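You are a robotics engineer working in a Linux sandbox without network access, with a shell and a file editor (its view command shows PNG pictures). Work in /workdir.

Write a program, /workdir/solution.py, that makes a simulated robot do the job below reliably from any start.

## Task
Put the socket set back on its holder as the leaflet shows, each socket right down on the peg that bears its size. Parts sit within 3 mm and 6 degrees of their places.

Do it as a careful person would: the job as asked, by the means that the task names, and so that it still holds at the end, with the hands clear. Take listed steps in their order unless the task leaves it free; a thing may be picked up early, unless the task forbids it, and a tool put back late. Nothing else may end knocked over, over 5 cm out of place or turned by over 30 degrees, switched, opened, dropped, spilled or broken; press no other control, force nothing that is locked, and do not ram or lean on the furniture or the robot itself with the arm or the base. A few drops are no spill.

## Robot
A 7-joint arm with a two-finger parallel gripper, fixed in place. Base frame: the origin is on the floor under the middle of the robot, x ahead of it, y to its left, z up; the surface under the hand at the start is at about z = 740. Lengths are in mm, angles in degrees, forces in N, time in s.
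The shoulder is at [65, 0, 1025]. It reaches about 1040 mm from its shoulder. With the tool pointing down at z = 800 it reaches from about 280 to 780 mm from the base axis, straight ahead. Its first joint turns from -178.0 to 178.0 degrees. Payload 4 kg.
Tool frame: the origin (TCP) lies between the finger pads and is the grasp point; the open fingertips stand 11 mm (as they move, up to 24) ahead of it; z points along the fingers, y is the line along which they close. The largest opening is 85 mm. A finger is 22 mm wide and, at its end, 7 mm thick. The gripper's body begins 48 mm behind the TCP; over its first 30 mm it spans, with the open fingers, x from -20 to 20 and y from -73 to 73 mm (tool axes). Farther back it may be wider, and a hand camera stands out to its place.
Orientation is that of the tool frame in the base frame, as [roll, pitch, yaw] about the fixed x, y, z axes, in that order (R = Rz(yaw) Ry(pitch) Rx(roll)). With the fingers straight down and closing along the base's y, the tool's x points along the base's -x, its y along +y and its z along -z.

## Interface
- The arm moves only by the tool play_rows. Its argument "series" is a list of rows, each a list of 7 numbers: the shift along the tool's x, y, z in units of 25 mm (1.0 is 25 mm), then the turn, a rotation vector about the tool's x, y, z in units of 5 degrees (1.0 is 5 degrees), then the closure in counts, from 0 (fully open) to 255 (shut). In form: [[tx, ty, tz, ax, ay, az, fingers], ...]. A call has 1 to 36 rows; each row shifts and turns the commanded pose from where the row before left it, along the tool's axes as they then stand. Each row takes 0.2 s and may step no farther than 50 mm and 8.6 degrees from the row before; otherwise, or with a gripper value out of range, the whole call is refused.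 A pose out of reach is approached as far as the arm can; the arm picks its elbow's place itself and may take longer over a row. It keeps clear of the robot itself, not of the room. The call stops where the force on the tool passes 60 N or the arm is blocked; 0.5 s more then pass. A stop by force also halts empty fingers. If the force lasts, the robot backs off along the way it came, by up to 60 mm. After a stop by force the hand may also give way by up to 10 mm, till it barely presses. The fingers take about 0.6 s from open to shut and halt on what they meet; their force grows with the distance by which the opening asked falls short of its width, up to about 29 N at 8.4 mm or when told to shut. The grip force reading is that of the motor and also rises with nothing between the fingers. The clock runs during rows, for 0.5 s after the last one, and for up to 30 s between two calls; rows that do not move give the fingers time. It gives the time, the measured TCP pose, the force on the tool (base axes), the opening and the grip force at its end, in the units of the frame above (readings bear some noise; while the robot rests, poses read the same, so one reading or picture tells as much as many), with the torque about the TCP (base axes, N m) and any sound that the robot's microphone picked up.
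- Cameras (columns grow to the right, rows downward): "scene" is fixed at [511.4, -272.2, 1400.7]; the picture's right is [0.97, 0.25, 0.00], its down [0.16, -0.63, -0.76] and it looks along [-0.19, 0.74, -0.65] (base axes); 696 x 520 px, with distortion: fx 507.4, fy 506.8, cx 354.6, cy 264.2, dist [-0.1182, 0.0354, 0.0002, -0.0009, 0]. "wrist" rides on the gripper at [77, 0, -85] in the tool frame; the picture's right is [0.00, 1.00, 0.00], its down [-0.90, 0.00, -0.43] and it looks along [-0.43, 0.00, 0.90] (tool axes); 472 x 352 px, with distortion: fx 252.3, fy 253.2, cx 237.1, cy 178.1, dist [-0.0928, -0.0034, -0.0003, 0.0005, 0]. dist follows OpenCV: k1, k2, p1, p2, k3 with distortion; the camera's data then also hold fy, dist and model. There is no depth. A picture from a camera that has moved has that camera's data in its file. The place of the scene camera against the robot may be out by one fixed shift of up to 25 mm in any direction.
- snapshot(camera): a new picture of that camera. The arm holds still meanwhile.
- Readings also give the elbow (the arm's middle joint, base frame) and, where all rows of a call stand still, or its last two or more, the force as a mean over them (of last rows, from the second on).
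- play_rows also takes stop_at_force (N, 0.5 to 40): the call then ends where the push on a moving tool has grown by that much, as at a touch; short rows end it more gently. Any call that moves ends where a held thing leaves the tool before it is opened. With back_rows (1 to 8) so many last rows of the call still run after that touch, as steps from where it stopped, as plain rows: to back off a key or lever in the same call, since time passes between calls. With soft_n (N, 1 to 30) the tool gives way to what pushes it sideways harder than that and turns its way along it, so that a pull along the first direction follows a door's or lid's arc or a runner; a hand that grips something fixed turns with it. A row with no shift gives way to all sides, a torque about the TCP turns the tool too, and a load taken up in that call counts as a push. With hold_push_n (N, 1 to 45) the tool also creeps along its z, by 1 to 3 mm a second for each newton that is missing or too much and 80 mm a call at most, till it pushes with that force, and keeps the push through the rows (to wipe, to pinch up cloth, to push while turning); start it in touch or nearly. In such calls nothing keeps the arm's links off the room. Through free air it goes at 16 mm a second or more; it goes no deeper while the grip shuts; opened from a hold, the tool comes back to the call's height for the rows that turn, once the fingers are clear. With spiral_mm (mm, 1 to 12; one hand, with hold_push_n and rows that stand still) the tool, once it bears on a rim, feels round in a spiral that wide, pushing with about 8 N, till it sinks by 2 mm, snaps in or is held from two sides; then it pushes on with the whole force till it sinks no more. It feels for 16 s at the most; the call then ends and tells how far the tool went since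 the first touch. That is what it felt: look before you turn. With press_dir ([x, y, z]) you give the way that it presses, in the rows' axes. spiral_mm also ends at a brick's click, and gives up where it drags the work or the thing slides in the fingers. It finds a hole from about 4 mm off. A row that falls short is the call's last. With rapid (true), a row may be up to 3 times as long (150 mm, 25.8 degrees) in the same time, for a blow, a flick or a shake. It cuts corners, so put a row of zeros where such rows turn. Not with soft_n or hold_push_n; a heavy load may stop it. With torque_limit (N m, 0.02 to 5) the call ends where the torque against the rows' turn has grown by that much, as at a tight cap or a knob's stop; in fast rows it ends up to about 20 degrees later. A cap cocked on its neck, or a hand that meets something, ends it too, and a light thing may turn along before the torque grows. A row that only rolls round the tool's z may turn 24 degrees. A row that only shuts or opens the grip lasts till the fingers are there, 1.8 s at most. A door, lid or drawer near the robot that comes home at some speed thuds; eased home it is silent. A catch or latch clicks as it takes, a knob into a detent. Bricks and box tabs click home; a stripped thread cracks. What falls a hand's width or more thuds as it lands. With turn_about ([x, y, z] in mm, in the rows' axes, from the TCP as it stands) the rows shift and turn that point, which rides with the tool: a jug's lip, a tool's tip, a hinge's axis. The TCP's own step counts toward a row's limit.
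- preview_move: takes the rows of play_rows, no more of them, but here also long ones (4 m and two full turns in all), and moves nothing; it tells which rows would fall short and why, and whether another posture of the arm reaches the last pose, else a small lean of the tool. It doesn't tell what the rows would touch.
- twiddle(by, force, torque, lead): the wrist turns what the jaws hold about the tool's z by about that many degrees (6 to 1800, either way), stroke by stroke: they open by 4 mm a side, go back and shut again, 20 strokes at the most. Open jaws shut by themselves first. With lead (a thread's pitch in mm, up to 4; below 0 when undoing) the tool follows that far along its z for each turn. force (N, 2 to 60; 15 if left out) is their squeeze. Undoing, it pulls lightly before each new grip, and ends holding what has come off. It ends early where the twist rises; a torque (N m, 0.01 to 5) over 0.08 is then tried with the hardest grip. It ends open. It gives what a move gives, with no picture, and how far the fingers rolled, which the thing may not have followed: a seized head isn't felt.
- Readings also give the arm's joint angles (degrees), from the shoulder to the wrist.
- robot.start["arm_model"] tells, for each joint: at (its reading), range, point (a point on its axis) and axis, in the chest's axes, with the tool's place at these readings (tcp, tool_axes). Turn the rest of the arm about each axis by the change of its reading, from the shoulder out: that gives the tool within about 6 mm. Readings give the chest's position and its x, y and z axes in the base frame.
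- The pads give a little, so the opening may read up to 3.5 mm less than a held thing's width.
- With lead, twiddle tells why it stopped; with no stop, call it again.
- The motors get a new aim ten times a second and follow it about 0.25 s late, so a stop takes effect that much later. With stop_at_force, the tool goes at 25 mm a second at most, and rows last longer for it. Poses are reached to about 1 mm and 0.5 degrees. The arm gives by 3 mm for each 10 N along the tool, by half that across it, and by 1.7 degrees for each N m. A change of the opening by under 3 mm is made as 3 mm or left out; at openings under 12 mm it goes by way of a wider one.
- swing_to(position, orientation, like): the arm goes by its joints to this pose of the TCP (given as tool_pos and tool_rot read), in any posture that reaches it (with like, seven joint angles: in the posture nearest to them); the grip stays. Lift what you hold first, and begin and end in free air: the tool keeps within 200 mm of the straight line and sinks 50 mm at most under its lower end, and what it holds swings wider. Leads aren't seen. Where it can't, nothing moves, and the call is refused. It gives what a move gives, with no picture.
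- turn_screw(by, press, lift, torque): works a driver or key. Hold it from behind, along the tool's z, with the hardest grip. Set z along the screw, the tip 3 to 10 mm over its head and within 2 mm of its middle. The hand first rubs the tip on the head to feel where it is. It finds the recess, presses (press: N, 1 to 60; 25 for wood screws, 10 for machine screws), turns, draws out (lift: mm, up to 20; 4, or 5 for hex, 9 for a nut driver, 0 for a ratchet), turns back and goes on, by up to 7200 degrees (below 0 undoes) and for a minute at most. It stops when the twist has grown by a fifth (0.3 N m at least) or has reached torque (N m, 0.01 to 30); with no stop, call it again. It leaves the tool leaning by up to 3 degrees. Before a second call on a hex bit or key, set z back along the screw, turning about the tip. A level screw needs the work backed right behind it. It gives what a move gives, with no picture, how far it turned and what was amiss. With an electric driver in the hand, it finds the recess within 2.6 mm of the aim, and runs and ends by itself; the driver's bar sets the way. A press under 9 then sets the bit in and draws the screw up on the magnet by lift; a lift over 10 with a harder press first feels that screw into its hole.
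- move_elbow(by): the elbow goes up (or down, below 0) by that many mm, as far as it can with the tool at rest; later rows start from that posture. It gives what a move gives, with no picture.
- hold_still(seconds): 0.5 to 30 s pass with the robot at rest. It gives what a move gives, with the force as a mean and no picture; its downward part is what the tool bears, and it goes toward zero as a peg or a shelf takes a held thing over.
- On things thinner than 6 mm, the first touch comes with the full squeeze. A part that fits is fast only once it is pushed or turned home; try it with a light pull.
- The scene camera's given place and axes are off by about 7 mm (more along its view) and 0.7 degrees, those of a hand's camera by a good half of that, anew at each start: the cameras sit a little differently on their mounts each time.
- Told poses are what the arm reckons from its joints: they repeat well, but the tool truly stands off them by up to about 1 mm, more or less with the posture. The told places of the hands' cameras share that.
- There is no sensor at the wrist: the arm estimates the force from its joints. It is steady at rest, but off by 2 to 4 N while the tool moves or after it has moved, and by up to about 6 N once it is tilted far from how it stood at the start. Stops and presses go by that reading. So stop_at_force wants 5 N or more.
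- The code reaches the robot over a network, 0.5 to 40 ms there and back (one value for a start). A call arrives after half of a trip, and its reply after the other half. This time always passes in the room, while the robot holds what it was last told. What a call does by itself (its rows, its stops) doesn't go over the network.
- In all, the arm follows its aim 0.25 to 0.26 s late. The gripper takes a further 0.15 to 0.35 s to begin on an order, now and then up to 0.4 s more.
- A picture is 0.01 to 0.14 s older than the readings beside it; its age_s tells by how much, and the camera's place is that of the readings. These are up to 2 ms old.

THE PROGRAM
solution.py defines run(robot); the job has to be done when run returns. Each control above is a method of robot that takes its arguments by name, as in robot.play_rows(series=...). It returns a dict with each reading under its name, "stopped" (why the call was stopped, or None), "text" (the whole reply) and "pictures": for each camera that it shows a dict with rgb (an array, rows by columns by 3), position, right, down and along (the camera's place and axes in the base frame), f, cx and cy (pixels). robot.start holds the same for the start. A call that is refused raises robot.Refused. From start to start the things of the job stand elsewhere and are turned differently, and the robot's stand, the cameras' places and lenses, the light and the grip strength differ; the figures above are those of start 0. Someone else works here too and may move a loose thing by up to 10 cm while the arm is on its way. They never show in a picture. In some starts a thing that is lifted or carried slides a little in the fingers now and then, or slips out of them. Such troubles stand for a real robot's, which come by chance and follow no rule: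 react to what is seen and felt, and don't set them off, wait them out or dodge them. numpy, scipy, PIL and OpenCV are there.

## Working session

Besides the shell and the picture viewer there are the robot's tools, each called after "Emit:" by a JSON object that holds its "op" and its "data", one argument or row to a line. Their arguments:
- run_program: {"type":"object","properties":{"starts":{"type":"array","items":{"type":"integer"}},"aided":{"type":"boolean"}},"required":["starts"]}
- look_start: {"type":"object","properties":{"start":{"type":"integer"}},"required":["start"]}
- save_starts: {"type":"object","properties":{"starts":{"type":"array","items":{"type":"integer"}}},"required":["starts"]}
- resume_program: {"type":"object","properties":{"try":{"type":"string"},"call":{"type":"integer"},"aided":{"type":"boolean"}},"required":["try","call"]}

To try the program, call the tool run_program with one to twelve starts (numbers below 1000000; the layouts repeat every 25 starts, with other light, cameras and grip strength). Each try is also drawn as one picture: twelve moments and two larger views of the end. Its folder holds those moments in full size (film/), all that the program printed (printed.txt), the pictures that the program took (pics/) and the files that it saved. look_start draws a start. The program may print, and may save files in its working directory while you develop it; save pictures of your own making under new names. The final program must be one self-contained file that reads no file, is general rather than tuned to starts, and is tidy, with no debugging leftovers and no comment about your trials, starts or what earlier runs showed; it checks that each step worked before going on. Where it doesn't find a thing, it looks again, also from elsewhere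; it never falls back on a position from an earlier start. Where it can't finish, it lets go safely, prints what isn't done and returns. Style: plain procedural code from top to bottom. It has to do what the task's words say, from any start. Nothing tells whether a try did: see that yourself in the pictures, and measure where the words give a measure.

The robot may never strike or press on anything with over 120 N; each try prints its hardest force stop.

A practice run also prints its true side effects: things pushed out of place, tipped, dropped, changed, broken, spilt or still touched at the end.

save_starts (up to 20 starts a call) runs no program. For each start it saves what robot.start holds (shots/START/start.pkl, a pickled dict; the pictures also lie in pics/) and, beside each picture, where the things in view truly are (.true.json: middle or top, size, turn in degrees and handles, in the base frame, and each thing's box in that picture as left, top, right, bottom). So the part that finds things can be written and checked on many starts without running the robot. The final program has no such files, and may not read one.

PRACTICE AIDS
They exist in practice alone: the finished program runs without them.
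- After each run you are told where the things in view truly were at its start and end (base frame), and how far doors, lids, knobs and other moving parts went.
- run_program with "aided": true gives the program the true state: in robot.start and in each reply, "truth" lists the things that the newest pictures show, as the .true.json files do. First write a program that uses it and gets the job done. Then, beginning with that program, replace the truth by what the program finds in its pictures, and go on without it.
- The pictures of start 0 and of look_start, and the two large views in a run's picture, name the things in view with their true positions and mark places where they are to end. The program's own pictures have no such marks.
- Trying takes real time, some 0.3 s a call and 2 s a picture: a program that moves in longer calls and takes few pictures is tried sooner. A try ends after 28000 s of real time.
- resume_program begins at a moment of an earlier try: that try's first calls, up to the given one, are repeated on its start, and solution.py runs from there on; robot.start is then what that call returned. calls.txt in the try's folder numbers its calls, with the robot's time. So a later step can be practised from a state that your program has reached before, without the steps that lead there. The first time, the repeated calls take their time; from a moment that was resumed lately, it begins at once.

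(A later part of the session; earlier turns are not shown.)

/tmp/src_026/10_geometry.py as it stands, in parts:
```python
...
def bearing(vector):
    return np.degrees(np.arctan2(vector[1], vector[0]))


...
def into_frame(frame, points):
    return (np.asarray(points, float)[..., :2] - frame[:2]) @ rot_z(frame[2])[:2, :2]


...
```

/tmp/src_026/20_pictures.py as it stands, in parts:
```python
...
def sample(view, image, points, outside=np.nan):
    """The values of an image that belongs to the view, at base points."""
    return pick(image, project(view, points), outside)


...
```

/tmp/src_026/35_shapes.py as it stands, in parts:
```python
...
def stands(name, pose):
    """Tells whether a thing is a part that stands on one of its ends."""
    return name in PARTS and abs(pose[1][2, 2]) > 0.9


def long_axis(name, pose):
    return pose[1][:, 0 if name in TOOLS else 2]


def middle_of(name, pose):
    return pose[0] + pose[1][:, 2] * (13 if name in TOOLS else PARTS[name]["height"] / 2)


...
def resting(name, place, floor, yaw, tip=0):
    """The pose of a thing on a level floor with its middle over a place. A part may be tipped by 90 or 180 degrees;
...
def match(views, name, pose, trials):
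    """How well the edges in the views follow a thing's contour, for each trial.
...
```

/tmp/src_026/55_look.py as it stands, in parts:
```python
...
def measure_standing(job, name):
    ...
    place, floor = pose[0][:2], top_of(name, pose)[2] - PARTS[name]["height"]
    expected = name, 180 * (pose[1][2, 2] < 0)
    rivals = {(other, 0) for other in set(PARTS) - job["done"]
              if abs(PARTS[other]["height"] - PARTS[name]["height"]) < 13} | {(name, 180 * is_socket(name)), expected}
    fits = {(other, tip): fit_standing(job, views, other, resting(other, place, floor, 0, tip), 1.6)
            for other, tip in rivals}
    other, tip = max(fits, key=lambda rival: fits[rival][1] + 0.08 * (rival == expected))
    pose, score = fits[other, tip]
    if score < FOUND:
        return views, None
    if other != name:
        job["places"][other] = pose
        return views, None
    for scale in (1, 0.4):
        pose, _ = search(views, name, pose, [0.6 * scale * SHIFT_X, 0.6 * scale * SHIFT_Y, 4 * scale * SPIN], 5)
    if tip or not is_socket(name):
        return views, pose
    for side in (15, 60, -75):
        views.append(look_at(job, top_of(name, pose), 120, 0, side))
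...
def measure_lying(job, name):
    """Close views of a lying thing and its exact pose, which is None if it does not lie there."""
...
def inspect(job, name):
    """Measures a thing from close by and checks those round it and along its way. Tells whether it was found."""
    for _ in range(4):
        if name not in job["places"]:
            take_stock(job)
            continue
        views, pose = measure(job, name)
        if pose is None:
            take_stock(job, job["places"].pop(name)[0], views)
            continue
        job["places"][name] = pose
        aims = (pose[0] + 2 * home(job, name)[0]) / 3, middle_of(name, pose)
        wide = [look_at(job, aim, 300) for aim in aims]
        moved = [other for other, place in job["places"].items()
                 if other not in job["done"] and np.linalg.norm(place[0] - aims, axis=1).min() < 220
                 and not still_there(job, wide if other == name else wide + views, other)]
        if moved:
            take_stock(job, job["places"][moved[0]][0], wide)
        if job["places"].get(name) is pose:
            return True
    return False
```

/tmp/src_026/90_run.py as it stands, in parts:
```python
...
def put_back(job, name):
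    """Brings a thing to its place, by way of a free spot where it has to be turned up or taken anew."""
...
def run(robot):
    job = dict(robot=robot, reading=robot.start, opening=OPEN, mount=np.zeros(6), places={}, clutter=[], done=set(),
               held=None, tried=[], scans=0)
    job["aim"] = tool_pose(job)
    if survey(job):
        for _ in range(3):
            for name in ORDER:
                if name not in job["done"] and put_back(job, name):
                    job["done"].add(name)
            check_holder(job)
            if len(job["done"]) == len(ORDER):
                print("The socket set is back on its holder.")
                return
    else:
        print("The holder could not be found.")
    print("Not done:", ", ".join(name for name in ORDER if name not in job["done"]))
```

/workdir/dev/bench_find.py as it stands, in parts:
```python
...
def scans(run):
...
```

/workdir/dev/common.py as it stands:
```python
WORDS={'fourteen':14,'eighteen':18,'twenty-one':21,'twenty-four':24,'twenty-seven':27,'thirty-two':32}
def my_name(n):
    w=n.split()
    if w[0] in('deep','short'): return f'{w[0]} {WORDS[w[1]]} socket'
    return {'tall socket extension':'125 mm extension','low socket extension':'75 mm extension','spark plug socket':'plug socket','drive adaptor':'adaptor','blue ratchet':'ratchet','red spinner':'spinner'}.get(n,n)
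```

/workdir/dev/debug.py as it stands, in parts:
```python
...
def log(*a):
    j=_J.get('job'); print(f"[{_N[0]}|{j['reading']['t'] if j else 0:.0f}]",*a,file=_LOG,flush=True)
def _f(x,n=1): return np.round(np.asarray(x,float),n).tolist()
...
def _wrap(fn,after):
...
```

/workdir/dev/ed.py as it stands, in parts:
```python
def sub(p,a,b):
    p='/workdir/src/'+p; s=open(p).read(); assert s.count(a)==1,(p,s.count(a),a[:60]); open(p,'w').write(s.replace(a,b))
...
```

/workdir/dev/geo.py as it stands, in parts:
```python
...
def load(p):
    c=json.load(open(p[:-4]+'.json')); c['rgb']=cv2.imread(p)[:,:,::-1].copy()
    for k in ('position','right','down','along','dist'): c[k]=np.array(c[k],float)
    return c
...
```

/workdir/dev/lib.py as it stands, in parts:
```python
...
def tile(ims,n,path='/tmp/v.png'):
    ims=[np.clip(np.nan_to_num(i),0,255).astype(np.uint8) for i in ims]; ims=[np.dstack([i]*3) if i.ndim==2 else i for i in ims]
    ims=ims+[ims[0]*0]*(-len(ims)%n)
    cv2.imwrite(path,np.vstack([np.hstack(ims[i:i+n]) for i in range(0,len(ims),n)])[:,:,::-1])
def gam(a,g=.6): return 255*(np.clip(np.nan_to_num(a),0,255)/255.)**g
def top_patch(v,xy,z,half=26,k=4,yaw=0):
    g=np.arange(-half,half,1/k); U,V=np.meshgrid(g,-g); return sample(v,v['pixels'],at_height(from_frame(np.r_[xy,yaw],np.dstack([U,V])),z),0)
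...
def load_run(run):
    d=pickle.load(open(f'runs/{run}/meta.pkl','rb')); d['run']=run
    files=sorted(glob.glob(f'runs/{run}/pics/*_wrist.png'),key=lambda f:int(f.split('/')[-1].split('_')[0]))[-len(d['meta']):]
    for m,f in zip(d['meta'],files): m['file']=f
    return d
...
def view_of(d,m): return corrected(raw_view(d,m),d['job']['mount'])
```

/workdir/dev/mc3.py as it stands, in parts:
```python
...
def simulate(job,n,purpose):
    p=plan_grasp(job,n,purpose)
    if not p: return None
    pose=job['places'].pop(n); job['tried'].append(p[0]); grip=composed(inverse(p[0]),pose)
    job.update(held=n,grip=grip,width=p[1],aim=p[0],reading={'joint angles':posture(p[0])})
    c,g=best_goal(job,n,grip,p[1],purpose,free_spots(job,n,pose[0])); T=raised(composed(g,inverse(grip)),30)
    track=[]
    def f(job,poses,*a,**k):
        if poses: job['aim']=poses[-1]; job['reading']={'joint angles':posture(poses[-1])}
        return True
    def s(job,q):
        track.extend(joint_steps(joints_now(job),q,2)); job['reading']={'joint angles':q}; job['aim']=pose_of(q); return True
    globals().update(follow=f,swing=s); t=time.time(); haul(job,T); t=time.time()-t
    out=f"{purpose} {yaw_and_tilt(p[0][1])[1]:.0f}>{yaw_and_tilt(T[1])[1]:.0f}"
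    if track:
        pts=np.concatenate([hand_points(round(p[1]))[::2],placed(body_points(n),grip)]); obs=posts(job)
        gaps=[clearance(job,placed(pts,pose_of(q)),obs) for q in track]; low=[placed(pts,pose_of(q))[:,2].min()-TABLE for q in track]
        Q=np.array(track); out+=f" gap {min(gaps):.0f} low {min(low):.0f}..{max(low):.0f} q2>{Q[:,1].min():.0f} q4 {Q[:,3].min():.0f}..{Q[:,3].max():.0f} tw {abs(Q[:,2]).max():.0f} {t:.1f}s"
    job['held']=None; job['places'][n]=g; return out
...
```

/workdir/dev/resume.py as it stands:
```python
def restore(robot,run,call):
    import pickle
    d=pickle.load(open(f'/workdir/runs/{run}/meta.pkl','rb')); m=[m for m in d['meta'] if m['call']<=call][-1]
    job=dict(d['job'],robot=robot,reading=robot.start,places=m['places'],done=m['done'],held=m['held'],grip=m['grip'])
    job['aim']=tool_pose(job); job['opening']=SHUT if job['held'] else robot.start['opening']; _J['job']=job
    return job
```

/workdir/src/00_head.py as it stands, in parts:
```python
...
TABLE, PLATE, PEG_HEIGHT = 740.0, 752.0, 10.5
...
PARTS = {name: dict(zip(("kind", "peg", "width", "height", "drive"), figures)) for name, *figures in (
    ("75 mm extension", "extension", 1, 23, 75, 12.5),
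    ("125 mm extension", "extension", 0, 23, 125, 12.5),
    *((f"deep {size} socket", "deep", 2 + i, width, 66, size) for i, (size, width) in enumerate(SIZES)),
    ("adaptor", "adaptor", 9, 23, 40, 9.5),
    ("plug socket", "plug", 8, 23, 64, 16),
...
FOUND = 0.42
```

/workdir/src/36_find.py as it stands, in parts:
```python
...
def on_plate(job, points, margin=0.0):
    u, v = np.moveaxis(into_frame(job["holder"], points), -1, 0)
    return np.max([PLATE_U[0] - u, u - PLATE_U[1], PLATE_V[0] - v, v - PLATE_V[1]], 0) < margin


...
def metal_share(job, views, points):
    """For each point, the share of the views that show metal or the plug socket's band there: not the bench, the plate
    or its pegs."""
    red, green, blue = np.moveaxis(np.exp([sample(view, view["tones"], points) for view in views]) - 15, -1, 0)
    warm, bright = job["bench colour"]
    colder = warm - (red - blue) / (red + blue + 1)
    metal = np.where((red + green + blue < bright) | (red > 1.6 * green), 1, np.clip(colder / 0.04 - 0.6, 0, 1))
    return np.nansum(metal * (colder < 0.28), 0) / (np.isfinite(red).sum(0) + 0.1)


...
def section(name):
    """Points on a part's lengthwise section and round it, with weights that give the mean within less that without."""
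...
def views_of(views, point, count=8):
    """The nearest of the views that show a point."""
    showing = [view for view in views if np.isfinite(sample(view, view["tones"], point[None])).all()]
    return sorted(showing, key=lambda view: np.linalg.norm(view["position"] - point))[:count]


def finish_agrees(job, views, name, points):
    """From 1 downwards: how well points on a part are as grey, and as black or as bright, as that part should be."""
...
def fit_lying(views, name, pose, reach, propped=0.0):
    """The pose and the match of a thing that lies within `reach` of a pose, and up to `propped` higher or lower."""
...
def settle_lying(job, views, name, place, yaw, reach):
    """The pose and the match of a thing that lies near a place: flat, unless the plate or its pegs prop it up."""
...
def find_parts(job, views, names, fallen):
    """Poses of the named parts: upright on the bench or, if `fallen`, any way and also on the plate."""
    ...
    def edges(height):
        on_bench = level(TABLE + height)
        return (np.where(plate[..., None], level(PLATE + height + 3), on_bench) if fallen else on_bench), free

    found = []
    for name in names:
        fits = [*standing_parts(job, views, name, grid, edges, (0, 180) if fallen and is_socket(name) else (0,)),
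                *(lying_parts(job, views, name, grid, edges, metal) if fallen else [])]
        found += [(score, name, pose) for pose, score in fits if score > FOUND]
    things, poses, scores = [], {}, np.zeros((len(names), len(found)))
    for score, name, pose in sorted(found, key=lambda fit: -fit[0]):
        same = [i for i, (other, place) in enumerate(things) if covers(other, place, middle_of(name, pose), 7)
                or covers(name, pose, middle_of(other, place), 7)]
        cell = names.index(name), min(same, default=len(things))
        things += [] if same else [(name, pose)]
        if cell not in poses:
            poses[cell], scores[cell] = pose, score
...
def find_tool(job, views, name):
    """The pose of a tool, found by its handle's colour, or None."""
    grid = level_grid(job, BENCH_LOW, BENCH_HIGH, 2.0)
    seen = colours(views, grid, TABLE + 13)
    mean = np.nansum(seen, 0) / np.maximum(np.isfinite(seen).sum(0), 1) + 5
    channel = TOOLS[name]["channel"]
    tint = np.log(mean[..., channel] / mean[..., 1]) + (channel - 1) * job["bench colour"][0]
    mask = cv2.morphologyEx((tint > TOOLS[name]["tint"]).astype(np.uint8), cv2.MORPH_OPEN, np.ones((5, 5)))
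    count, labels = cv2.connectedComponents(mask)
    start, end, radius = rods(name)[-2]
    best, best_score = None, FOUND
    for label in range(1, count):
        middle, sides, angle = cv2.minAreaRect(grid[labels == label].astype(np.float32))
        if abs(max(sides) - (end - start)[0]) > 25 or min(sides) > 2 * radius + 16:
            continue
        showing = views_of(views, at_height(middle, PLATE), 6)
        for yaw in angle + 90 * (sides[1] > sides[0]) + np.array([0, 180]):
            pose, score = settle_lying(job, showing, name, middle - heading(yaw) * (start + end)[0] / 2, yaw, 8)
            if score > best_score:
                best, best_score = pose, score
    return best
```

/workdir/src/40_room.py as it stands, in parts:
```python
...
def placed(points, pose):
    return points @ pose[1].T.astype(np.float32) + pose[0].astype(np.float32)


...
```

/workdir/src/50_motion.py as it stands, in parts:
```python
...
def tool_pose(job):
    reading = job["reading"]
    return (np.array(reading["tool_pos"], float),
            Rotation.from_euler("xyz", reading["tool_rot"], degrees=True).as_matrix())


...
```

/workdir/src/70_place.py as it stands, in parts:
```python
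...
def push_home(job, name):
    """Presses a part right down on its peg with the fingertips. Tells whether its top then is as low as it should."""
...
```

View /tmp/v.png

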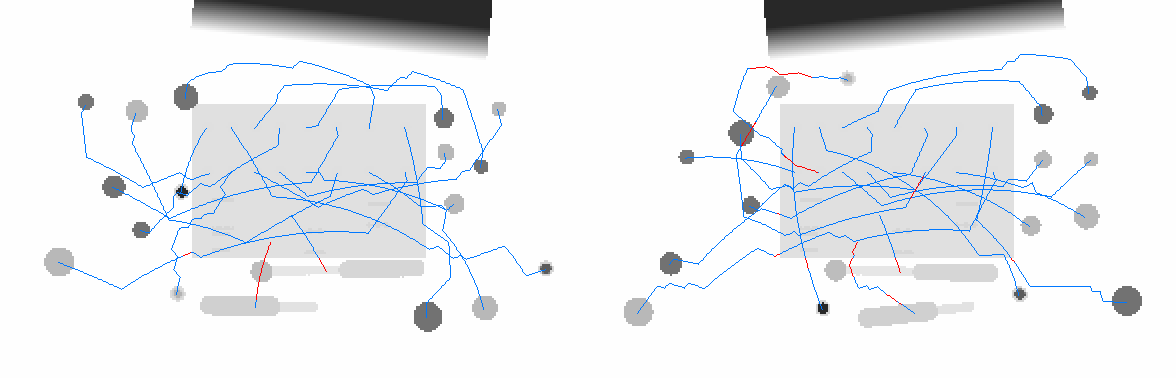

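```bash
cd /workdir && sed -i 's/inverse(grip)),30)/inverse(grip)),20)/' dev/mc3.py && (timeout 500 python dev/mc3.py 0 16 > /tmp/m1 2>&1 &) ; cat > /tmp/a.py <<'E'
exec(open('dev/lib.py').read())
d=load_run('026_start11'); n='short 21 socket'; P=np.array([404,341,767.]); ims=[]
for lo,hi in ((1965,2022),(2023,2066),(2163,2178)):
    ms=[m for m in d['meta'] if lo<m['call']<=hi]; views=[view_of(d,m) for m in ms]
    job=dict(d['job'],places=dict(ms[-1]['places']),done=ms[-1]['done']); job['places'].pop(n,None)
    sh=views_of(views,P,6); print(len(sh))
    for yaw in (-45,45):
        pose,e=fit_lying(sh,n,resting(n,P[:2],PLATE,yaw,90),5); pts,w=placed(section(n)[0],pose),section(n)[1]; ms_=metal_share(job,sh,pts)
        print(yaw,middle_of(n,pose).round(),'edge %.2f in %.2f out %.2f finish %.2f'%(e,ms_[w>0].mean(),ms_[w<0].mean(),finish_agrees(job,sh,n,pts[w>0])),'total %.2f'%settle_lying(job,sh,n,P[:2],yaw,5)[1])
    if lo!=2023: ims+=([gam(top_patch(v,P[:2],767,45,2)) for v in sh]+[np.zeros((180,180,3))]*6)[:6]
print(job['bench colour'])
tile(ims,6)
E
rm -f /tmp/v.png; python /tmp/a.py
```

```text
6
-45 [405. 340. 767.] edge 0.55 in 0.82 out 0.44 finish 1.00 total 0.42
45 [401. 332. 767.] edge 0.32 in 0.77 out 0.47 finish 1.00 total 0.32
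5
-45 [405. 341. 767.] edge 0.48 in 0.84 out 0.53 finish 1.00 total 0.36
45 [404. 343. 767.] edge 0.36 in 0.81 out 0.53 finish 1.00 total 0.30
4
-45 [405. 342. 767.] edge 0.36 in 0.81 out 0.58 finish 1.00 total 0.27
45 [394. 339. 767.] edge 0.27 in 0.74 out 0.54 finish 1.00 total 0.25
(np.float32(0.12950939), np.float32(104.81464))
```

View /tmp/v.png

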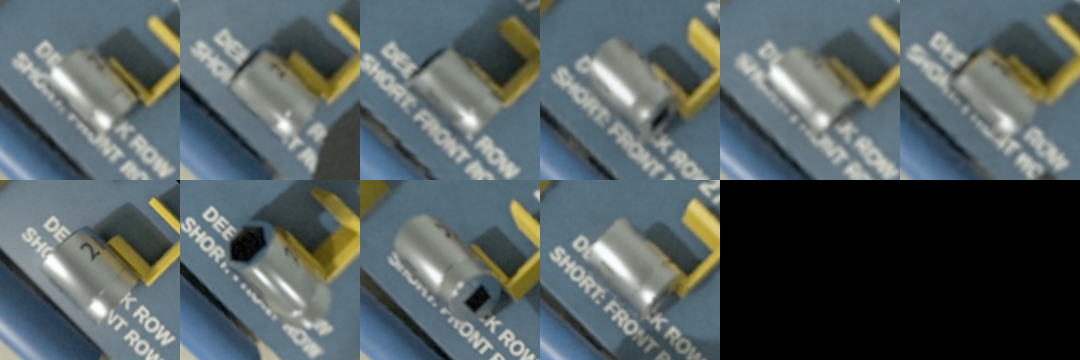

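```bash
cd /workdir && cat > dev/collect_lying.py <<'E'
exec(open('dev/bench_find.py').read().split("if __name__")[0])
out=[]; _sl=settle_lying; REC=[]
def settle_lying(job,views,name,place,yaw,reach):
    pose,score=_sl(job,views,name,place,yaw,reach)
    if name in PARTS:
        pts,w=placed(section(name)[0],pose),section(name)[1]
        REC.append(dict(name=name,mid=middle_of(name,pose),axis=bearing(long_axis(name,pose)),score=score,edge=match(views,name,pose,np.zeros((1,7)))[0],w=w,rgb=np.exp([sample(v,v['tones'],pts) for v in views])-15,finish=finish_agrees(job,views,name,pts[w>0]),bench=job['bench colour'],plate=on_plate(job,pts)))
    return pose,score
for run in sys.argv[2:]:
    for c,job,views,T in scans(run):
        names=[n for n in PARTS if n not in job['places'] and n in T and T[n]['tilt']>60 and T[n]['centre'][2]>700]
        if not names: continue
        REC.clear(); standing_parts=lambda *a: []; find_parts(job,views,names,True)
        for n in names:
            tc=np.array(T[n]['centre']); R=[dict(r,d=np.linalg.norm(r['mid']-tc)) for r in REC if r['name']==n]; out.append(dict(run=run,call=c,name=n,true=tc,kind='scan',cands=R))
    d=load_run(run); M=d['meta']
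    for l in open(f'runs/{run}/log.txt'):
        import re; m=re.match(r'\[(\d+)\|\d+\] measure (.*) 4 views (NONE|.*axis \S+/-?\d )',l)
        if not m or m[2] not in PARTS: continue
        ms=[x for x in M if x['call']<=int(m[1])][-4:]; n=m[2]; t=ms[-1]['truth'].get(n)
        if not t or t['tilt']<60 or n not in ms[0]['places'] or stands(n,ms[0]['places'][n]): continue
        job=dict(d['job'],places=dict(ms[0]['places']),done=ms[0]['done']); it=iter([view_of(d,x) for x in ms]); look_from=lambda *a: next(it)
        REC.clear(); measure_lying(job,n); tc=np.array(t['centre'])
        out.append(dict(run=run,call=int(m[1]),name=n,true=tc,kind='close',cands=[dict(r,d=np.linalg.norm(r['mid']-tc)) for r in REC]))
    pickle.dump(out,open(sys.argv[1],'wb'))
E
sleep 200; cat /tmp/m1; pkill -f mc3.py; (python dev/collect_lying.py cache/ly1.pkl 026_start11 026_start2 024_start1 024_start8 022_start1 022_start6 > /tmp/c1 2>&1 &); python dev/collect_lying.py cache/ly2.pkl 026_start13 026_start18 022_start7 022_start8 025_start1 > /tmp/c2 2>&1; cat /tmp/c1 /tmp/c2 | tail
```

```text
0 short 14 socket lie 62>-28 gap 23 low 27..39 q2>71 q4 26..42 tw 0 0.4s | stand -28>62 gap 18 low 28..45 q2>30 q4 110..128 tw 16 0.7s
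1 adaptor lie -10>-10 | stand -35>55 gap 21 low 28..29 q2>48 q4 47..119 tw 0 0.4s
2 deep 21 socket | stand 28>-62 gap 16 low 33..50 q2>49 q4 64..97 tw 0 0.5s
3 125 mm extension | stand 28>-64 gap 19 low 26..75 q2>26 q4 56..132 tw 1 0.7s
5 short 24 socket lie 0>0 | stand 55>-35 gap 28 low 28..29 q2>43 q4 94..131 tw 1 0.4s
```

```bash
cd /workdir && cat /tmp/c1 /tmp/c2 | tail -5; pgrep -f collect_lying; cat > /tmp/a.py <<'E'
exec(open('dev/lib.py').read())
C=pickle.load(open('cache/ly1.pkl','rb'))+pickle.load(open('cache/ly2.pkl','rb'))
print(len(C),sum(c['kind']=='scan' for c in C))
# colour statistics on true fits
for c in C:
    t=[r for r in c['cands'] if r['d']<6]
    if not t: print('no true cand',c['run'],c['call'],c['name'],c['kind'],c['true']); continue
    r=max(t,key=lambda r:r['score'])
    if r['plate'].mean()<.7 or c['kind']!='scan': continue
    x=r['rgb']; cold=r['bench'][0]-(x[...,0]-x[...,2])/(x[...,0]+x[...,2]+1); w=r['w']
    f=max([q['score'] for q in c['cands'] if q['d']>20]+[0])
    print(c['run'][:3],c['run'][9:],c['name'][:9].ljust(9),'in',np.nanpercentile(cold[:,w>0],[25,50,75,90]),'out',np.nanpercentile(cold[:,(w<0)&r['plate']],[10,25,50,75]),'edge %.2f score %.2f false %.2f'%(r['edge'],r['score'],f))
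E
python /tmp/a.py
```

```text
107 33
026 11 75 mm ext in [0.1  0.12 0.14 0.16] out [-0.38 -0.02  0.28  0.39] edge 0.45 score 0.47 false 0.32
026 11 adaptor   in [0.06 0.09 0.11 0.12] out [-0.4   0.02  0.27  0.37] edge 0.34 score 0.46 false 0.26
026 11 short 21  in [0.11 0.13 0.15 0.21] out [0.07 0.13 0.22 0.31] edge 0.61 score 0.42 false 0.26
024 8 deep 14 s in [0.06 0.08 0.09 0.13] out [-0.43  0.06  0.3   0.38] edge 0.74 score 0.68 false 0.31
026 13 deep 18 s in [0.04 0.08 0.1  0.16] out [-0.36  0.17  0.33  0.38] edge 0.68 score 0.66 false 0.15
026 13 deep 21 s in [0.07 0.08 0.1  0.12] out [-0.24  0.24  0.36  0.39] edge 0.74 score 0.69 false 0.10
026 18 75 mm ext in [0.11 0.12 0.12 0.15] out [0.13 0.31 0.36 0.4 ] edge 0.48 score 0.56 false 0.30
026 18 deep 14 s in [0.06 0.08 0.1  0.11] out [-0.44  0.14  0.35  0.41] edge 0.82 score 0.69 false 0.38
026 18 short 21  in [0.08 0.12 0.13 0.17] out [-0.31  0.15  0.33  0.42] edge 0.70 score 0.55 false 0.20
022 7 75 mm ext in [0.1  0.12 0.13 0.14] out [-0.11  0.3   0.4   0.42] edge 0.50 score 0.59 false 0.33
022 7 75 mm ext in [0.1  0.12 0.12 0.14] out [0.25 0.35 0.39 0.43] edge 0.51 score 0.59 false 0.30
022 7 short 14  in [0.11 0.12 0.14 0.18] out [0.07 0.16 0.35 0.41] edge 0.46 score 0.47 false 0.30
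no true cand 022_start8 945 short 24 socket scan [ 203. 1069.  757.]
no true cand 025_start1 214 short 27 socket close [393. 107. 759.]
```

```bash
cd /workdir && cat > /tmp/a.py <<'E'
exec(open('dev/lib.py').read())
C=pickle.load(open('cache/ly1.pkl','rb'))+pickle.load(open('cache/ly2.pkl','rb'))
def sc(r,hi,soft,wo,we):
    red,green,blue=np.moveaxis(r['rgb'],-1,0); warm,bright=r['bench']; colder=warm-(red-blue)/(red+blue+1)
    metal=np.where((red+green+blue<bright)|(red>1.6*green),1,np.clip(colder/0.04-0.6,0,1))
    s=np.nansum(metal*np.clip((hi-colder)/soft,0,1),0)/(np.isfinite(red).sum(0)+.1); w=r['w']
    i,o=s[w>0].mean(),s[w<0].mean()
    return (we*r['edge']+i-o)*0.46*r['finish'] if wo is None else (we*r['edge']+(1+wo)*i-o-wo*.8)*0.46*r['finish']
for hi,soft,wo,we in ((.28,1e-3,None,1),(.25,.07,None,1),(.22,.06,None,1),(.2,.05,None,1),(.22,.06,.5,1),(.22,.06,1,1)):
    T={'scan':[],'close':[]}; F=[]; M=[]
    for c in C:
        t=[sc(r,hi,soft,wo,we) for r in c['cands'] if r['d']<6]; f=[sc(r,hi,soft,wo,we) for r in c['cands'] if r['d']>25]
        if t: T[c['kind']].append(max(t))
        if c['kind']=='scan' and f:
            F.append(max(f)); 
            if t: M.append(max(t)-max(f))
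    print(hi,soft,wo,'scan',np.sort(T['scan'])[:5],'close',np.sort(T['close'])[:6],'false',np.sort(F)[-5:],'margin',np.sort(M)[:4])
for c in C:
    t=[(sc(r,.22,.06,None,1),r['edge'],r['finish']) for r in c['cands'] if r['d']<6]
    if t and max(t)[0]<.47: print(c['run'],c['call'],c['name'],c['kind'],c['true'],np.array(max(t)))
E
python /tmp/a.py
```

```text
0.28 0.001 None scan [0.43 0.46 0.47 0.47 0.55] close [0.27 0.29 0.37 0.43 0.46 0.48] false [0.34 0.38 0.39 0.41 0.44] margin [0.15 0.17 0.17 0.17]
0.25 0.07 None scan [0.45 0.49 0.51 0.52 0.57] close [0.28 0.3  0.41 0.46 0.48 0.48] false [0.34 0.38 0.38 0.4  0.44] margin [0.17 0.19 0.19 0.2 ]
0.22 0.06 None scan [0.45 0.49 0.52 0.53 0.56] close [0.28 0.31 0.43 0.47 0.48 0.49] false [0.34 0.35 0.38 0.4  0.44] margin [0.17 0.19 0.19 0.2 ]
0.2 0.05 None scan [0.44 0.49 0.52 0.52 0.56] close [0.28 0.3  0.44 0.48 0.48 0.49] false [0.33 0.35 0.38 0.4  0.44] margin [0.17 0.18 0.19 0.2 ]
0.22 0.06 0.5 scan [0.43 0.51 0.54 0.55 0.57] close [0.28 0.31 0.4  0.45 0.47 0.48] false [0.34 0.35 0.35 0.44 0.45] margin [0.17 0.19 0.2  0.22]
0.22 0.06 1 scan [0.42 0.53 0.55 0.56 0.57] close [0.28 0.31 0.38 0.42 0.45 0.46] false [0.35 0.37 0.38 0.46 0.48] margin [0.15 0.2  0.22 0.25]
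026_start11 2022 short 21 socket scan [404. 341. 767.] [0.45 0.61 1.  ]
026_start11 2178 short 21 socket close [404. 341. 767.] [0.43 0.55 1.  ]
022_start7 2057 short 14 socket close [443. 498. 763.] [0.28 0.57 0.61]
022_start7 2840 short 14 socket close [443. 498. 763.] [0.31 0.55 0.65]
```

```bash
cd /workdir && grep -n "FOUND" src/*.py | cut -c1-150 && python - <<'E'
exec(open('dev/ed.py').read())
sub('36_find.py','metal * (colder < 0.28), 0)','metal * np.clip((0.22 - colder) / 0.06, 0, 1), 0)')
sub('36_find.py','if score > FOUND]','if score > job["bar"]]')
sub('36_find.py','best, best_score = None, FOUND','best, best_score = None, job["bar"]')
sub('55_look.py','''    if score < FOUND:
        return views, None
    if other''','''    if score < job["bar"]:
        return views, None
    if other''')
sub('55_look.py','''    if score < FOUND:
        return views, None
    if is_socket''','''    if score < job["bar"]:
        return views, None
    if is_socket''')
sub('55_look.py','''    """Measures a thing from close by and checks those round it and along its way. Tells whether it was found."""
    for _ in range(4):
''','''    """Measures a thing from close by and checks those round it and along its way. Tells whether it was found.

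    The thing has to be somewhere, so each fresh search is content with a weaker match.
    """
    for job["bar"] in FOUND * np.linspace(1, 0.6, 6):
''')
sub('55_look.py','''    for job["bar"] in FOUND * np.linspace(1, 0.6, 6):
''','''    for share in np.linspace(1, 0.6, 6):
        job["bar"] = share * FOUND
''')
sub('90_run.py','held=None, tried=[], scans=0)','held=None, tried=[], scans=0, bar=FOUND)')
E
sed -i "s/job=dict(d\['job'\],robot=robot/job=dict(d['job'],bar=FOUND,robot=robot/" dev/resume.py; sed -i "s/d\['run'\]=run$/d['run']=run; d['job']['bar']=FOUND/" dev/lib.py
cat >> dev/hooks.txt <<'E'
_wrap('carry',lambda j,a,k,r:None if r else f"CARRY FAILED uv {_f(into_frame(j['holder'],tool_pose(j)[0]),0)}")
E
dev/build.sh; awk 'length>120 {print FILENAME": "FNR": "length}' src/*.py
```

```text
src/00_head.py:73:FOUND = 0.42
src/36_find.py:276:        found += [(score, name, pose) for pose, score in fits if score > FOUND]
src/36_find.py:298:    best, best_score = None, FOUND
src/55_look.py:108:    if score < 0.5 * FOUND:
src/55_look.py:119:    if score < FOUND:
src/55_look.py:184:    if score < FOUND:
1984 solution.py
```

Emit:
{"op": "run_program", "data": {
  "starts": [1,6,7,8,18,5],
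  "aided": true
}}

```text
start 1: the program ran to its end; ended at 3084 s after 2093 calls; force stops 0; side effects: none; picture: runs/028_start1/film.png
truly, at the start (base frame, mm): deep fourteen socket middle [523.0, 298.0, 773.0], turned 144.0 degrees; short fourteen socket middle [603.0, 340.0, 759.0], turned -113.0 degrees; deep eighteen socket middle [96.0, 591.0, 773.0], turned -126.0 degrees; short eighteen socket middle [501.0, 351.0, 759.0], turned 87.0 degrees; deep twenty-one socket middle [535.0, 389.0, 773.0], turned 137.0 degrees; short twenty-one socket middle [456.0, 286.0, 759.0], turned -176.0 degrees; deep twenty-four socket middle [113.0, 666.0, 773.0], turned 153.0 degrees; short twenty-four socket middle [217.0, 722.0, 759.0], turned -18.0 degrees; deep twenty-seven socket middle [283.0, 685.0, 773.0], turned -82.0 degrees; short twenty-seven socket middle [378.0, 143.0, 759.0], turned 40.0 degrees; deep thirty-two socket middle [308.0, 195.0, 773.0], turned -65.0 degrees; short thirty-two socket middle [-24.0, 644.0, 759.0], turned 18.0 degrees; tall socket extension middle [180.0, 589.0, 803.0], turned -81.0 degrees; low socket extension middle [483.0, 121.0, 778.0], turned 151.0 degrees; spark plug socket middle [173.0, 786.0, 772.0], turned -16.0 degrees; drive adaptor middle [68.0, 485.0, 760.0], turned -71.0 degrees
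truly, at the end (base frame, mm): deep fourteen socket middle [327.0, 579.0, 785.0], turned -43.0 degrees; short fourteen socket middle [280.0, 532.0, 771.0], turned 47.0 degrees; deep eighteen socket middle [353.0, 553.0, 785.0], turned -45.0 degrees; short eighteen socket middle [306.0, 506.0, 771.0], turned 45.0 degrees; deep twenty-one socket middle [381.0, 524.0, 785.0], turned -134.0 degrees; short twenty-one socket middle [335.0, 478.0, 771.0], turned -135.0 degrees; deep twenty-four socket middle [413.0, 493.0, 785.0], turned -137.0 degrees; short twenty-four socket middle [366.0, 446.0, 771.0], turned 47.0 degrees; deep twenty-seven socket middle [447.0, 458.0, 785.0], turned 136.0 degrees; short twenty-seven socket middle [400.0, 412.0, 771.0], turned -44.0 degrees; deep thirty-two socket middle [485.0, 420.0, 785.0], turned -45.0 degrees; short thirty-two socket middle [438.0, 374.0, 771.0], turned 136.0 degrees; tall socket extension middle [276.0, 629.0, 815.0], turned -48.0 degrees; low socket extension middle [302.0, 603.0, 790.0], turned -132.0 degrees; spark plug socket middle [229.0, 583.0, 784.0], turned 47.0 degrees; drive adaptor middle [255.0, 557.0, 772.0], turned 136.0 degrees
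The socket set is back on its holder.

start 6: the program ran to its end; ended at 1982 s after 1442 calls; force stops 0; side effects: none; picture: runs/028_start6/film.png
truly, at the start (base frame, mm): deep fourteen socket middle [540.0, 167.0, 773.0], turned 172.0 degrees; short fourteen socket middle [655.0, 360.0, 759.0], turned -45.0 degrees; deep eighteen socket middle [117.0, 502.0, 773.0], turned -142.0 degrees; short eighteen socket middle [555.0, 307.0, 759.0], turned 161.0 degrees; deep twenty-one socket middle [601.0, 388.0, 773.0], turned 96.0 degrees; short twenty-one socket middle [309.0, 241.0, 759.0], turned 69.0 degrees; deep twenty-four socket middle [141.0, 456.0, 773.0], turned -48.0 degrees; short twenty-four socket middle [310.0, 685.0, 759.0], turned -34.0 degrees; deep twenty-seven socket middle [257.0, 652.0, 773.0], turned 34.0 degrees; short twenty-seven socket middle [603.0, 270.0, 759.0], turned -111.0 degrees; deep thirty-two socket middle [419.0, 191.0, 773.0], turned -154.0 degrees; short thirty-two socket middle [-35.0, 619.0, 759.0], turned 50.0 degrees; tall socket extension middle [162.0, 611.0, 803.0], turned -82.0 degrees; low socket extension middle [757.0, 314.0, 778.0], turned 137.0 degrees; spark plug socket middle [198.0, 707.0, 772.0], turned -37.0 degrees; drive adaptor middle [128.0, 770.0, 760.0], turned 162.0 degrees
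truly, at the end (base frame, mm): deep fourteen socket middle [397.0, 579.0, 785.0], turned -46.0 degrees; short fourteen socket middle [351.0, 532.0, 771.0], turned 134.0 degrees; deep eighteen socket middle [423.0, 553.0, 785.0], turned 134.0 degrees; short eighteen socket middle [377.0, 506.0, 771.0], turned 46.0 degrees; deep twenty-one socket middle [452.0, 524.0, 785.0], turned -135.0 degrees; short twenty-one socket middle [405.0, 477.0, 771.0], turned -44.0 degrees; deep twenty-four socket middle [484.0, 493.0, 785.0], turned 136.0 degrees; short twenty-four socket middle [437.0, 446.0, 771.0], turned -43.0 degrees; deep twenty-seven socket middle [518.0, 458.0, 785.0], turned 137.0 degrees; short twenty-seven socket middle [471.0, 412.0, 771.0], turned -133.0 degrees; deep thirty-two socket middle [556.0, 420.0, 785.0], turned 134.0 degrees; short thirty-two socket middle [509.0, 374.0, 771.0], turned 45.0 degrees; tall socket extension middle [346.0, 629.0, 815.0], turned 136.0 degrees; low socket extension middle [373.0, 603.0, 790.0], turned 135.0 degrees; spark plug socket middle [300.0, 583.0, 784.0], turned -44.0 degrees; drive adaptor middle [326.0, 557.0, 772.0], turned 136.0 degrees
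The socket set is back on its holder.

start 7: the program ran to its end; ended at 1528 s after 1171 calls; force stops 0; side effects: none; picture: runs/028_start7/film.png
truly, at the start (base frame, mm): deep fourteen socket middle [705.0, 276.0, 773.0], turned -50.0 degrees; short fourteen socket middle [586.0, 336.0, 759.0], turned 54.0 degrees; deep eighteen socket middle [94.0, 627.0, 773.0], turned 102.0 degrees; short eighteen socket middle [535.0, 305.0, 759.0], turned -107.0 degrees; deep twenty-one socket middle [674.0, 340.0, 773.0], turned 147.0 degrees; short twenty-one socket middle [515.0, 242.0, 759.0], turned -176.0 degrees; deep twenty-four socket middle [128.0, 713.0, 773.0], turned 130.0 degrees; short twenty-four socket middle [316.0, 802.0, 759.0], turned 54.0 degrees; deep twenty-seven socket middle [246.0, 612.0, 773.0], turned 174.0 degrees; short twenty-seven socket middle [597.0, 202.0, 759.0], turned 173.0 degrees; deep thirty-two socket middle [489.0, 147.0, 773.0], turned -10.0 degrees; short thirty-two socket middle [7.0, 574.0, 759.0], turned -167.0 degrees; tall socket extension middle [145.0, 502.0, 803.0], turned -107.0 degrees; low socket extension middle [412.0, 235.0, 778.0], turned 0.0 degrees; spark plug socket middle [144.0, 580.0, 772.0], turned 123.0 degrees; drive adaptor middle [61.0, 735.0, 760.0], turned -61.0 degrees
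truly, at the end (base frame, mm): deep fourteen socket middle [398.0, 578.0, 785.0], turned 135.0 degrees; short fourteen socket middle [351.0, 532.0, 771.0], turned -135.0 degrees; deep eighteen socket middle [424.0, 553.0, 785.0], turned 135.0 degrees; short eighteen socket middle [377.0, 506.0, 771.0], turned 44.0 degrees; deep twenty-one socket middle [452.0, 524.0, 785.0], turned -45.0 degrees; short twenty-one socket middle [405.0, 477.0, 771.0], turned -45.0 degrees; deep twenty-four socket middle [484.0, 492.0, 785.0], turned 137.0 degrees; short twenty-four socket middle [437.0, 446.0, 771.0], turned 136.0 degrees; deep twenty-seven socket middle [518.0, 458.0, 785.0], turned -134.0 degrees; short twenty-seven socket middle [471.0, 412.0, 771.0], turned 136.0 degrees; deep thirty-two socket middle [556.0, 420.0, 785.0], turned -43.0 degrees; short thirty-two socket middle [509.0, 374.0, 771.0], turned -135.0 degrees; tall socket extension middle [347.0, 629.0, 815.0], turned 138.0 degrees; low socket extension middle [373.0, 604.0, 790.0], turned 45.0 degrees; spark plug socket middle [300.0, 583.0, 784.0], turned -46.0 degrees; drive adaptor middle [326.0, 557.0, 772.0], turned 135.0 degrees
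The socket set is back on its holder.

start 8: the program ran to its end; ended at 1393 s after 1040 calls; force stops 0; side effects: none; picture: runs/028_start8/film.png
truly, at the start (base frame, mm): deep fourteen socket middle [589.0, 355.0, 773.0], turned 120.0 degrees; short fourteen socket middle [537.0, 280.0, 759.0], turned -5.0 degrees; deep eighteen socket middle [117.0, 479.0, 773.0], turned 3.0 degrees; short eighteen socket middle [453.0, 276.0, 759.0], turned -99.0 degrees; deep twenty-one socket middle [529.0, 388.0, 773.0], turned -144.0 degrees; short twenty-one socket middle [368.0, 236.0, 759.0], turned 148.0 degrees; deep twenty-four socket middle [125.0, 682.0, 773.0], turned -123.0 degrees; short twenty-four socket middle [239.0, 726.0, 759.0], turned 76.0 degrees; deep twenty-seven socket middle [175.0, 592.0, 773.0], turned -40.0 degrees; short twenty-seven socket middle [483.0, 182.0, 759.0], turned -152.0 degrees; deep thirty-two socket middle [364.0, 151.0, 773.0], turned 47.0 degrees; short thirty-two socket middle [36.0, 587.0, 759.0], turned -105.0 degrees; tall socket extension middle [103.0, 555.0, 803.0], turned -88.0 degrees; low socket extension middle [559.0, 200.0, 778.0], turned 82.0 degrees; spark plug socket middle [60.0, 708.0, 772.0], turned 150.0 degrees; drive adaptor middle [228.0, 650.0, 760.0], turned -50.0 degrees
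truly, at the end (base frame, mm): deep fourteen socket middle [327.0, 579.0, 785.0], turned -136.0 degrees; short fourteen socket middle [280.0, 532.0, 771.0], turned 44.0 degrees; deep eighteen socket middle [353.0, 553.0, 785.0], turned 47.0 degrees; short eighteen socket middle [306.0, 506.0, 771.0], turned 137.0 degrees; deep twenty-one socket middle [381.0, 524.0, 785.0], turned -45.0 degrees; short twenty-one socket middle [335.0, 477.0, 771.0], turned 44.0 degrees; deep twenty-four socket middle [413.0, 493.0, 785.0], turned 134.0 degrees; short twenty-four socket middle [366.0, 446.0, 771.0], turned 135.0 degrees; deep twenty-seven socket middle [447.0, 458.0, 785.0], turned 136.0 degrees; short twenty-seven socket middle [400.0, 412.0, 771.0], turned -133.0 degrees; deep thirty-two socket middle [485.0, 420.0, 785.0], turned -45.0 degrees; short thirty-two socket middle [438.0, 374.0, 771.0], turned -133.0 degrees; tall socket extension middle [275.0, 629.0, 815.0], turned -45.0 degrees; low socket extension middle [302.0, 604.0, 790.0], turned 134.0 degrees; spark plug socket middle [229.0, 583.0, 784.0], turned -132.0 degrees; drive adaptor middle [255.0, 557.0, 772.0], turned -46.0 degrees
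The socket set is back on its holder.

start 18: the program ran to its end; ended at 1767 s after 1306 calls; force stops 0; side effects: none; picture: runs/028_start18/film.png
truly, at the start (base frame, mm): deep fourteen socket middle [378.0, 313.0, 773.0], turned 51.0 degrees; short fourteen socket middle [526.0, 459.0, 759.0], turned 19.0 degrees; deep eighteen socket middle [-34.0, 515.0, 773.0], turned 110.0 degrees; short eighteen socket middle [515.0, 310.0, 759.0], turned 67.0 degrees; deep twenty-one socket middle [454.0, 518.0, 773.0], turned -83.0 degrees; short twenty-one socket middle [441.0, 307.0, 759.0], turned 22.0 degrees; deep twenty-four socket middle [18.0, 650.0, 773.0], turned 28.0 degrees; short twenty-four socket middle [303.0, 673.0, 759.0], turned -122.0 degrees; deep twenty-seven socket middle [163.0, 683.0, 773.0], turned -8.0 degrees; short twenty-seven socket middle [492.0, 229.0, 759.0], turned -97.0 degrees; deep thirty-two socket middle [436.0, 168.0, 773.0], turned -86.0 degrees; short thirty-two socket middle [-100.0, 608.0, 759.0], turned 142.0 degrees; tall socket extension middle [79.0, 619.0, 803.0], turned -89.0 degrees; low socket extension middle [452.0, 395.0, 778.0], turned 68.0 degrees; spark plug socket middle [274.0, 745.0, 772.0], turned -161.0 degrees; drive adaptor middle [50.0, 750.0, 760.0], turned -86.0 degrees
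truly, at the end (base frame, mm): deep fourteen socket middle [291.0, 614.0, 785.0], turned 138.0 degrees; short fourteen socket middle [245.0, 567.0, 771.0], turned 135.0 degrees; deep eighteen socket middle [317.0, 588.0, 785.0], turned 136.0 degrees; short eighteen socket middle [271.0, 541.0, 771.0], turned 135.0 degrees; deep twenty-one socket middle [346.0, 559.0, 785.0], turned -44.0 degrees; short twenty-one socket middle [299.0, 513.0, 771.0], turned 48.0 degrees; deep twenty-four socket middle [378.0, 528.0, 785.0], turned 136.0 degrees; short twenty-four socket middle [331.0, 481.0, 771.0], turned 136.0 degrees; deep twenty-seven socket middle [412.0, 494.0, 785.0], turned -45.0 degrees; short twenty-seven socket middle [365.0, 447.0, 771.0], turned -44.0 degrees; deep thirty-two socket middle [450.0, 456.0, 785.0], turned -43.0 degrees; short thirty-two socket middle [403.0, 409.0, 771.0], turned -135.0 degrees; tall socket extension middle [241.0, 665.0, 815.0], turned 44.0 degrees; low socket extension middle [267.0, 639.0, 790.0], turned 136.0 degrees; spark plug socket middle [194.0, 618.0, 784.0], turned 137.0 degrees; drive adaptor middle [220.0, 592.0, 772.0], turned -46.0 degrees
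The socket set is back on its holder.

start 5: the program ran to its end; ended at 1440 s after 1053 calls; force stops 0; side effects: none; picture: runs/028_start5/film.png
truly, at the start (base frame, mm): deep fourteen socket middle [559.0, 330.0, 773.0], turned 97.0 degrees; short fourteen socket middle [665.0, 368.0, 759.0], turned 99.0 degrees; deep eighteen socket middle [83.0, 406.0, 773.0], turned -77.0 degrees; short eighteen socket middle [498.0, 272.0, 759.0], turned -22.0 degrees; deep twenty-one socket middle [567.0, 403.0, 773.0], turned -102.0 degrees; short twenty-one socket middle [369.0, 227.0, 759.0], turned 128.0 degrees; deep twenty-four socket middle [-19.0, 687.0, 773.0], turned 102.0 degrees; short twenty-four socket middle [257.0, 700.0, 759.0], turned -128.0 degrees; deep twenty-seven socket middle [145.0, 613.0, 773.0], turned 36.0 degrees; short twenty-seven socket middle [459.0, 84.0, 759.0], turned -16.0 degrees; deep thirty-two socket middle [340.0, 162.0, 773.0], turned 99.0 degrees; short thirty-two socket middle [47.0, 545.0, 759.0], turned 119.0 degrees; tall socket extension middle [122.0, 534.0, 803.0], turned -79.0 degrees; low socket extension middle [414.0, 179.0, 778.0], turned 112.0 degrees; spark plug socket middle [97.0, 681.0, 772.0], turned -28.0 degrees; drive adaptor middle [354.0, 642.0, 760.0], turned -153.0 degrees
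truly, at the end (base frame, mm): deep fourteen socket middle [327.0, 579.0, 785.0], turned 135.0 degrees; short fourteen socket middle [280.0, 532.0, 771.0], turned -135.0 degrees; deep eighteen socket middle [353.0, 553.0, 785.0], turned -45.0 degrees; short eighteen socket middle [306.0, 506.0, 771.0], turned -134.0 degrees; deep twenty-one socket middle [381.0, 524.0, 785.0], turned -42.0 degrees; short twenty-one socket middle [335.0, 477.0, 771.0], turned 136.0 degrees; deep twenty-four socket middle [413.0, 493.0, 785.0], turned -44.0 degrees; short twenty-four socket middle [366.0, 446.0, 771.0], turned -135.0 degrees; deep twenty-seven socket middle [447.0, 458.0, 785.0], turned -44.0 degrees; short twenty-seven socket middle [400.0, 411.0, 771.0], turned 45.0 degrees; deep thirty-two socket middle [485.0, 420.0, 785.0], turned -134.0 degrees; short thirty-two socket middle [438.0, 374.0, 771.0], turned 136.0 degrees; tall socket extension middle [275.0, 629.0, 815.0], turned -46.0 degrees; low socket extension middle [302.0, 603.0, 790.0], turned 133.0 degrees; spark plug socket middle [229.0, 583.0, 784.0], turned 45.0 degrees; drive adaptor middle [255.0, 556.0, 772.0], turned 136.0 degrees
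The socket set is back on its holder.
```

```bash
cd /workdir; cat > dev/ev.sh <<'E'
#!/bin/bash
for r in "$@"; do echo "--- $r"; grep "INJECT\|FIND\|CALL\|REFUSED\|FAILED\|NUDGE\|NONE\|put_back.*False\|set_down\|take False\|push_home.*False\|not done \[.\+\]\|bear_down [12][52] left \([6-9]\|[1-9][0-9]\)" runs/$r/log.txt | grep -v "haul HAUL\|left the tool.* 8[0-9][0-9]\.0\] open [1-9]" | sed 's/\.0\([], ]\)/\1/g; s/ socket//g; s/ mm extension/ext/g; s/, /,/g; s/the commanded pose is now the measured one//; s/the force on the tool changed by as much as was asked.*tool got/TOUCH/; s/stopped in row//; s/the held thing left the tool/LEFT/; s/play_rows//; s/swing_to it found no way there.*//' | cut -c1-${W:-110}; done
E
chmod +x dev/ev.sh; dev/ev.sh 028_start{1,6,7,8,18,5}
```

```text
--- 028_start1
[346|476]   FIND short 18 [590,363,759] axis 0/90 true ([590,362,759],22,0)
[465|622]   CALL  36  5: LEFT;  [-1,-0.2,-2.3] at [302,699,834] open 0 []
[526|714]   FIND deep 27 [282,686,773] axis 0/90 true ([283,685,773],-82,0)
[526|714] carry CARRY FAILED uv [541,-359]
[890|1197]   CALL  26  7: LEFT;  [0.3,-1.1,-0.1] at [437,336,807] open 0 []
[946|1277]   FIND short 21 [449,314,759] axis 0/90 true ([449,312,759],-157,0)
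[946|1277] carry CARRY FAILED uv [426,-293]
[1138|1548]   FIND short 27 [443,422,770] axis 178/-1 true ([442,421,771],-92,90)
[1138|1548] carry CARRY FAILED uv [461,-307]
[1159|1594] measure short 27 4 views NONE
[1218|1683]   FIND short 27 NONE true ([442,421,771],-92,90)
[1264|1756]   FIND short 27 [442,423,771] axis 179/0 true ([442,421,771],-92,90)
[1285|1801] measure short 27 4 views NONE
[1339|1876]   FIND short 27 NONE true ([442,421,771],-92,90)
[1389|1961]   FIND short 27 [442,423,771] axis 178/0 true ([442,421,771],-92,90)
[1419|2024] plan_grasp stand NONE
[1419|2024] plan_grasp lie NONE
[1419|2024] plan_nudge NUDGE short 27 stroke [-7.7,-14.5,0] yaw,tilt [78,0]
[1458|2107] plan_grasp stand NONE
[1474|2142] set_down lie q [50,46,30,87,-26,54,21]
[1538|2229] set_down stand q [6,54,-2,126,54,-61,2]
[1618|2340]   CALL  25  19: LEFT;  [1,-1.1,-2.6] at [376,350,810] open 0.4 []
[1676|2428]   FIND short 32 [514,308,762] axis 90/0 true ([514,307,762],3,90)
[1676|2428] carry CARRY FAILED uv [426,-293]
[1748|2543] set_down stand q [6,54,-3,127,54,-61,3]
[1881|2737]   CALL  36  11: LEFT;  [1.4,-0.6,-1.7] at [169,382,806] open 0 ['heard: thud']
[1942|2834]   FIND spinner [167,379,753] axis 159/0 true None
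[1942|2834] carry CARRY FAILED uv [461,-307]
[1968|2884]   CALL  36  6: LEFT;  [1,-0.4,-0.9] at [170,386,806] open 0 []
[2033|2994]   FIND spinner [172,392,753] axis 160/0 true None
[2033|2994] carry CARRY FAILED uv [540,-359]
--- 028_start6
[246|359]   CALL  35  35: LEFT;  [0.3,0.1,0] at [425,553,836] open 0 []
[305|451]   FIND deep 18 [370,523,765] axis 46/0 true ([368,524,765],-45,89)
[305|451] carry CARRY FAILED uv [459,-359]
[367|551] set_down stand q [86,44,-2,128,-1,-51,2]
[621|885]   FIND deep 27 [261,655,773] axis 0/90 true ([260,655,773],35,0)
[621|885] carry CARRY FAILED uv [498,-338]
[689|980] measure deep 32 2 views NONE
[751|1074]   FIND deep 32 [485,202,773] axis 0/90 true ([484,202,773],-155,0)
[1277|1750]   FIND short 32 [407,378,771] axis 0/90 true ([407,378,771],56,0)
[1277|1750] carry CARRY FAILED uv [458,-359]
--- 028_start7
[349|469]   CALL  36  31: LEFT;  [1.4,-1,0.6] at [307,487,842] open 0 []
[408|562]   FIND deep 24 [290,503,785] axis 0/90 true ([290,503,785],-168,0)
[408|562] carry CARRY FAILED uv [491,-343]
--- 028_start8
--- 028_start18
[409|565]   FIND ratchet [40,478,753] axis -49/0 true None
[862|1115] plan_grasp home NONE
[871|1150]   CALL  3  3: TOUCH [-0.3,1.8,0] at [520,344,796] open 32.9 []
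[875|1155] set_down stand q [41,47,9,74,-8,60,-54]
[902|1198]   CALL  4  2: TOUCH [-2.3,1.4,1.5] at [518,344,798] open 32.9 []
[907|1204] set_down stand q [51,46,21,79,-13,55,-52]
[1099|1464]   FIND short 32 [414,337,759] axis 0/90 true ([411,340,765],-125,18)
[1099|1464] carry CARRY FAILED uv [497,-325]
[1099|1464] set_down stand q [43,4,3,122,30,58,-106]
[1145|1546] set_down stand q [31,36,-8,106,29,29,-60]
--- 028_start5
```

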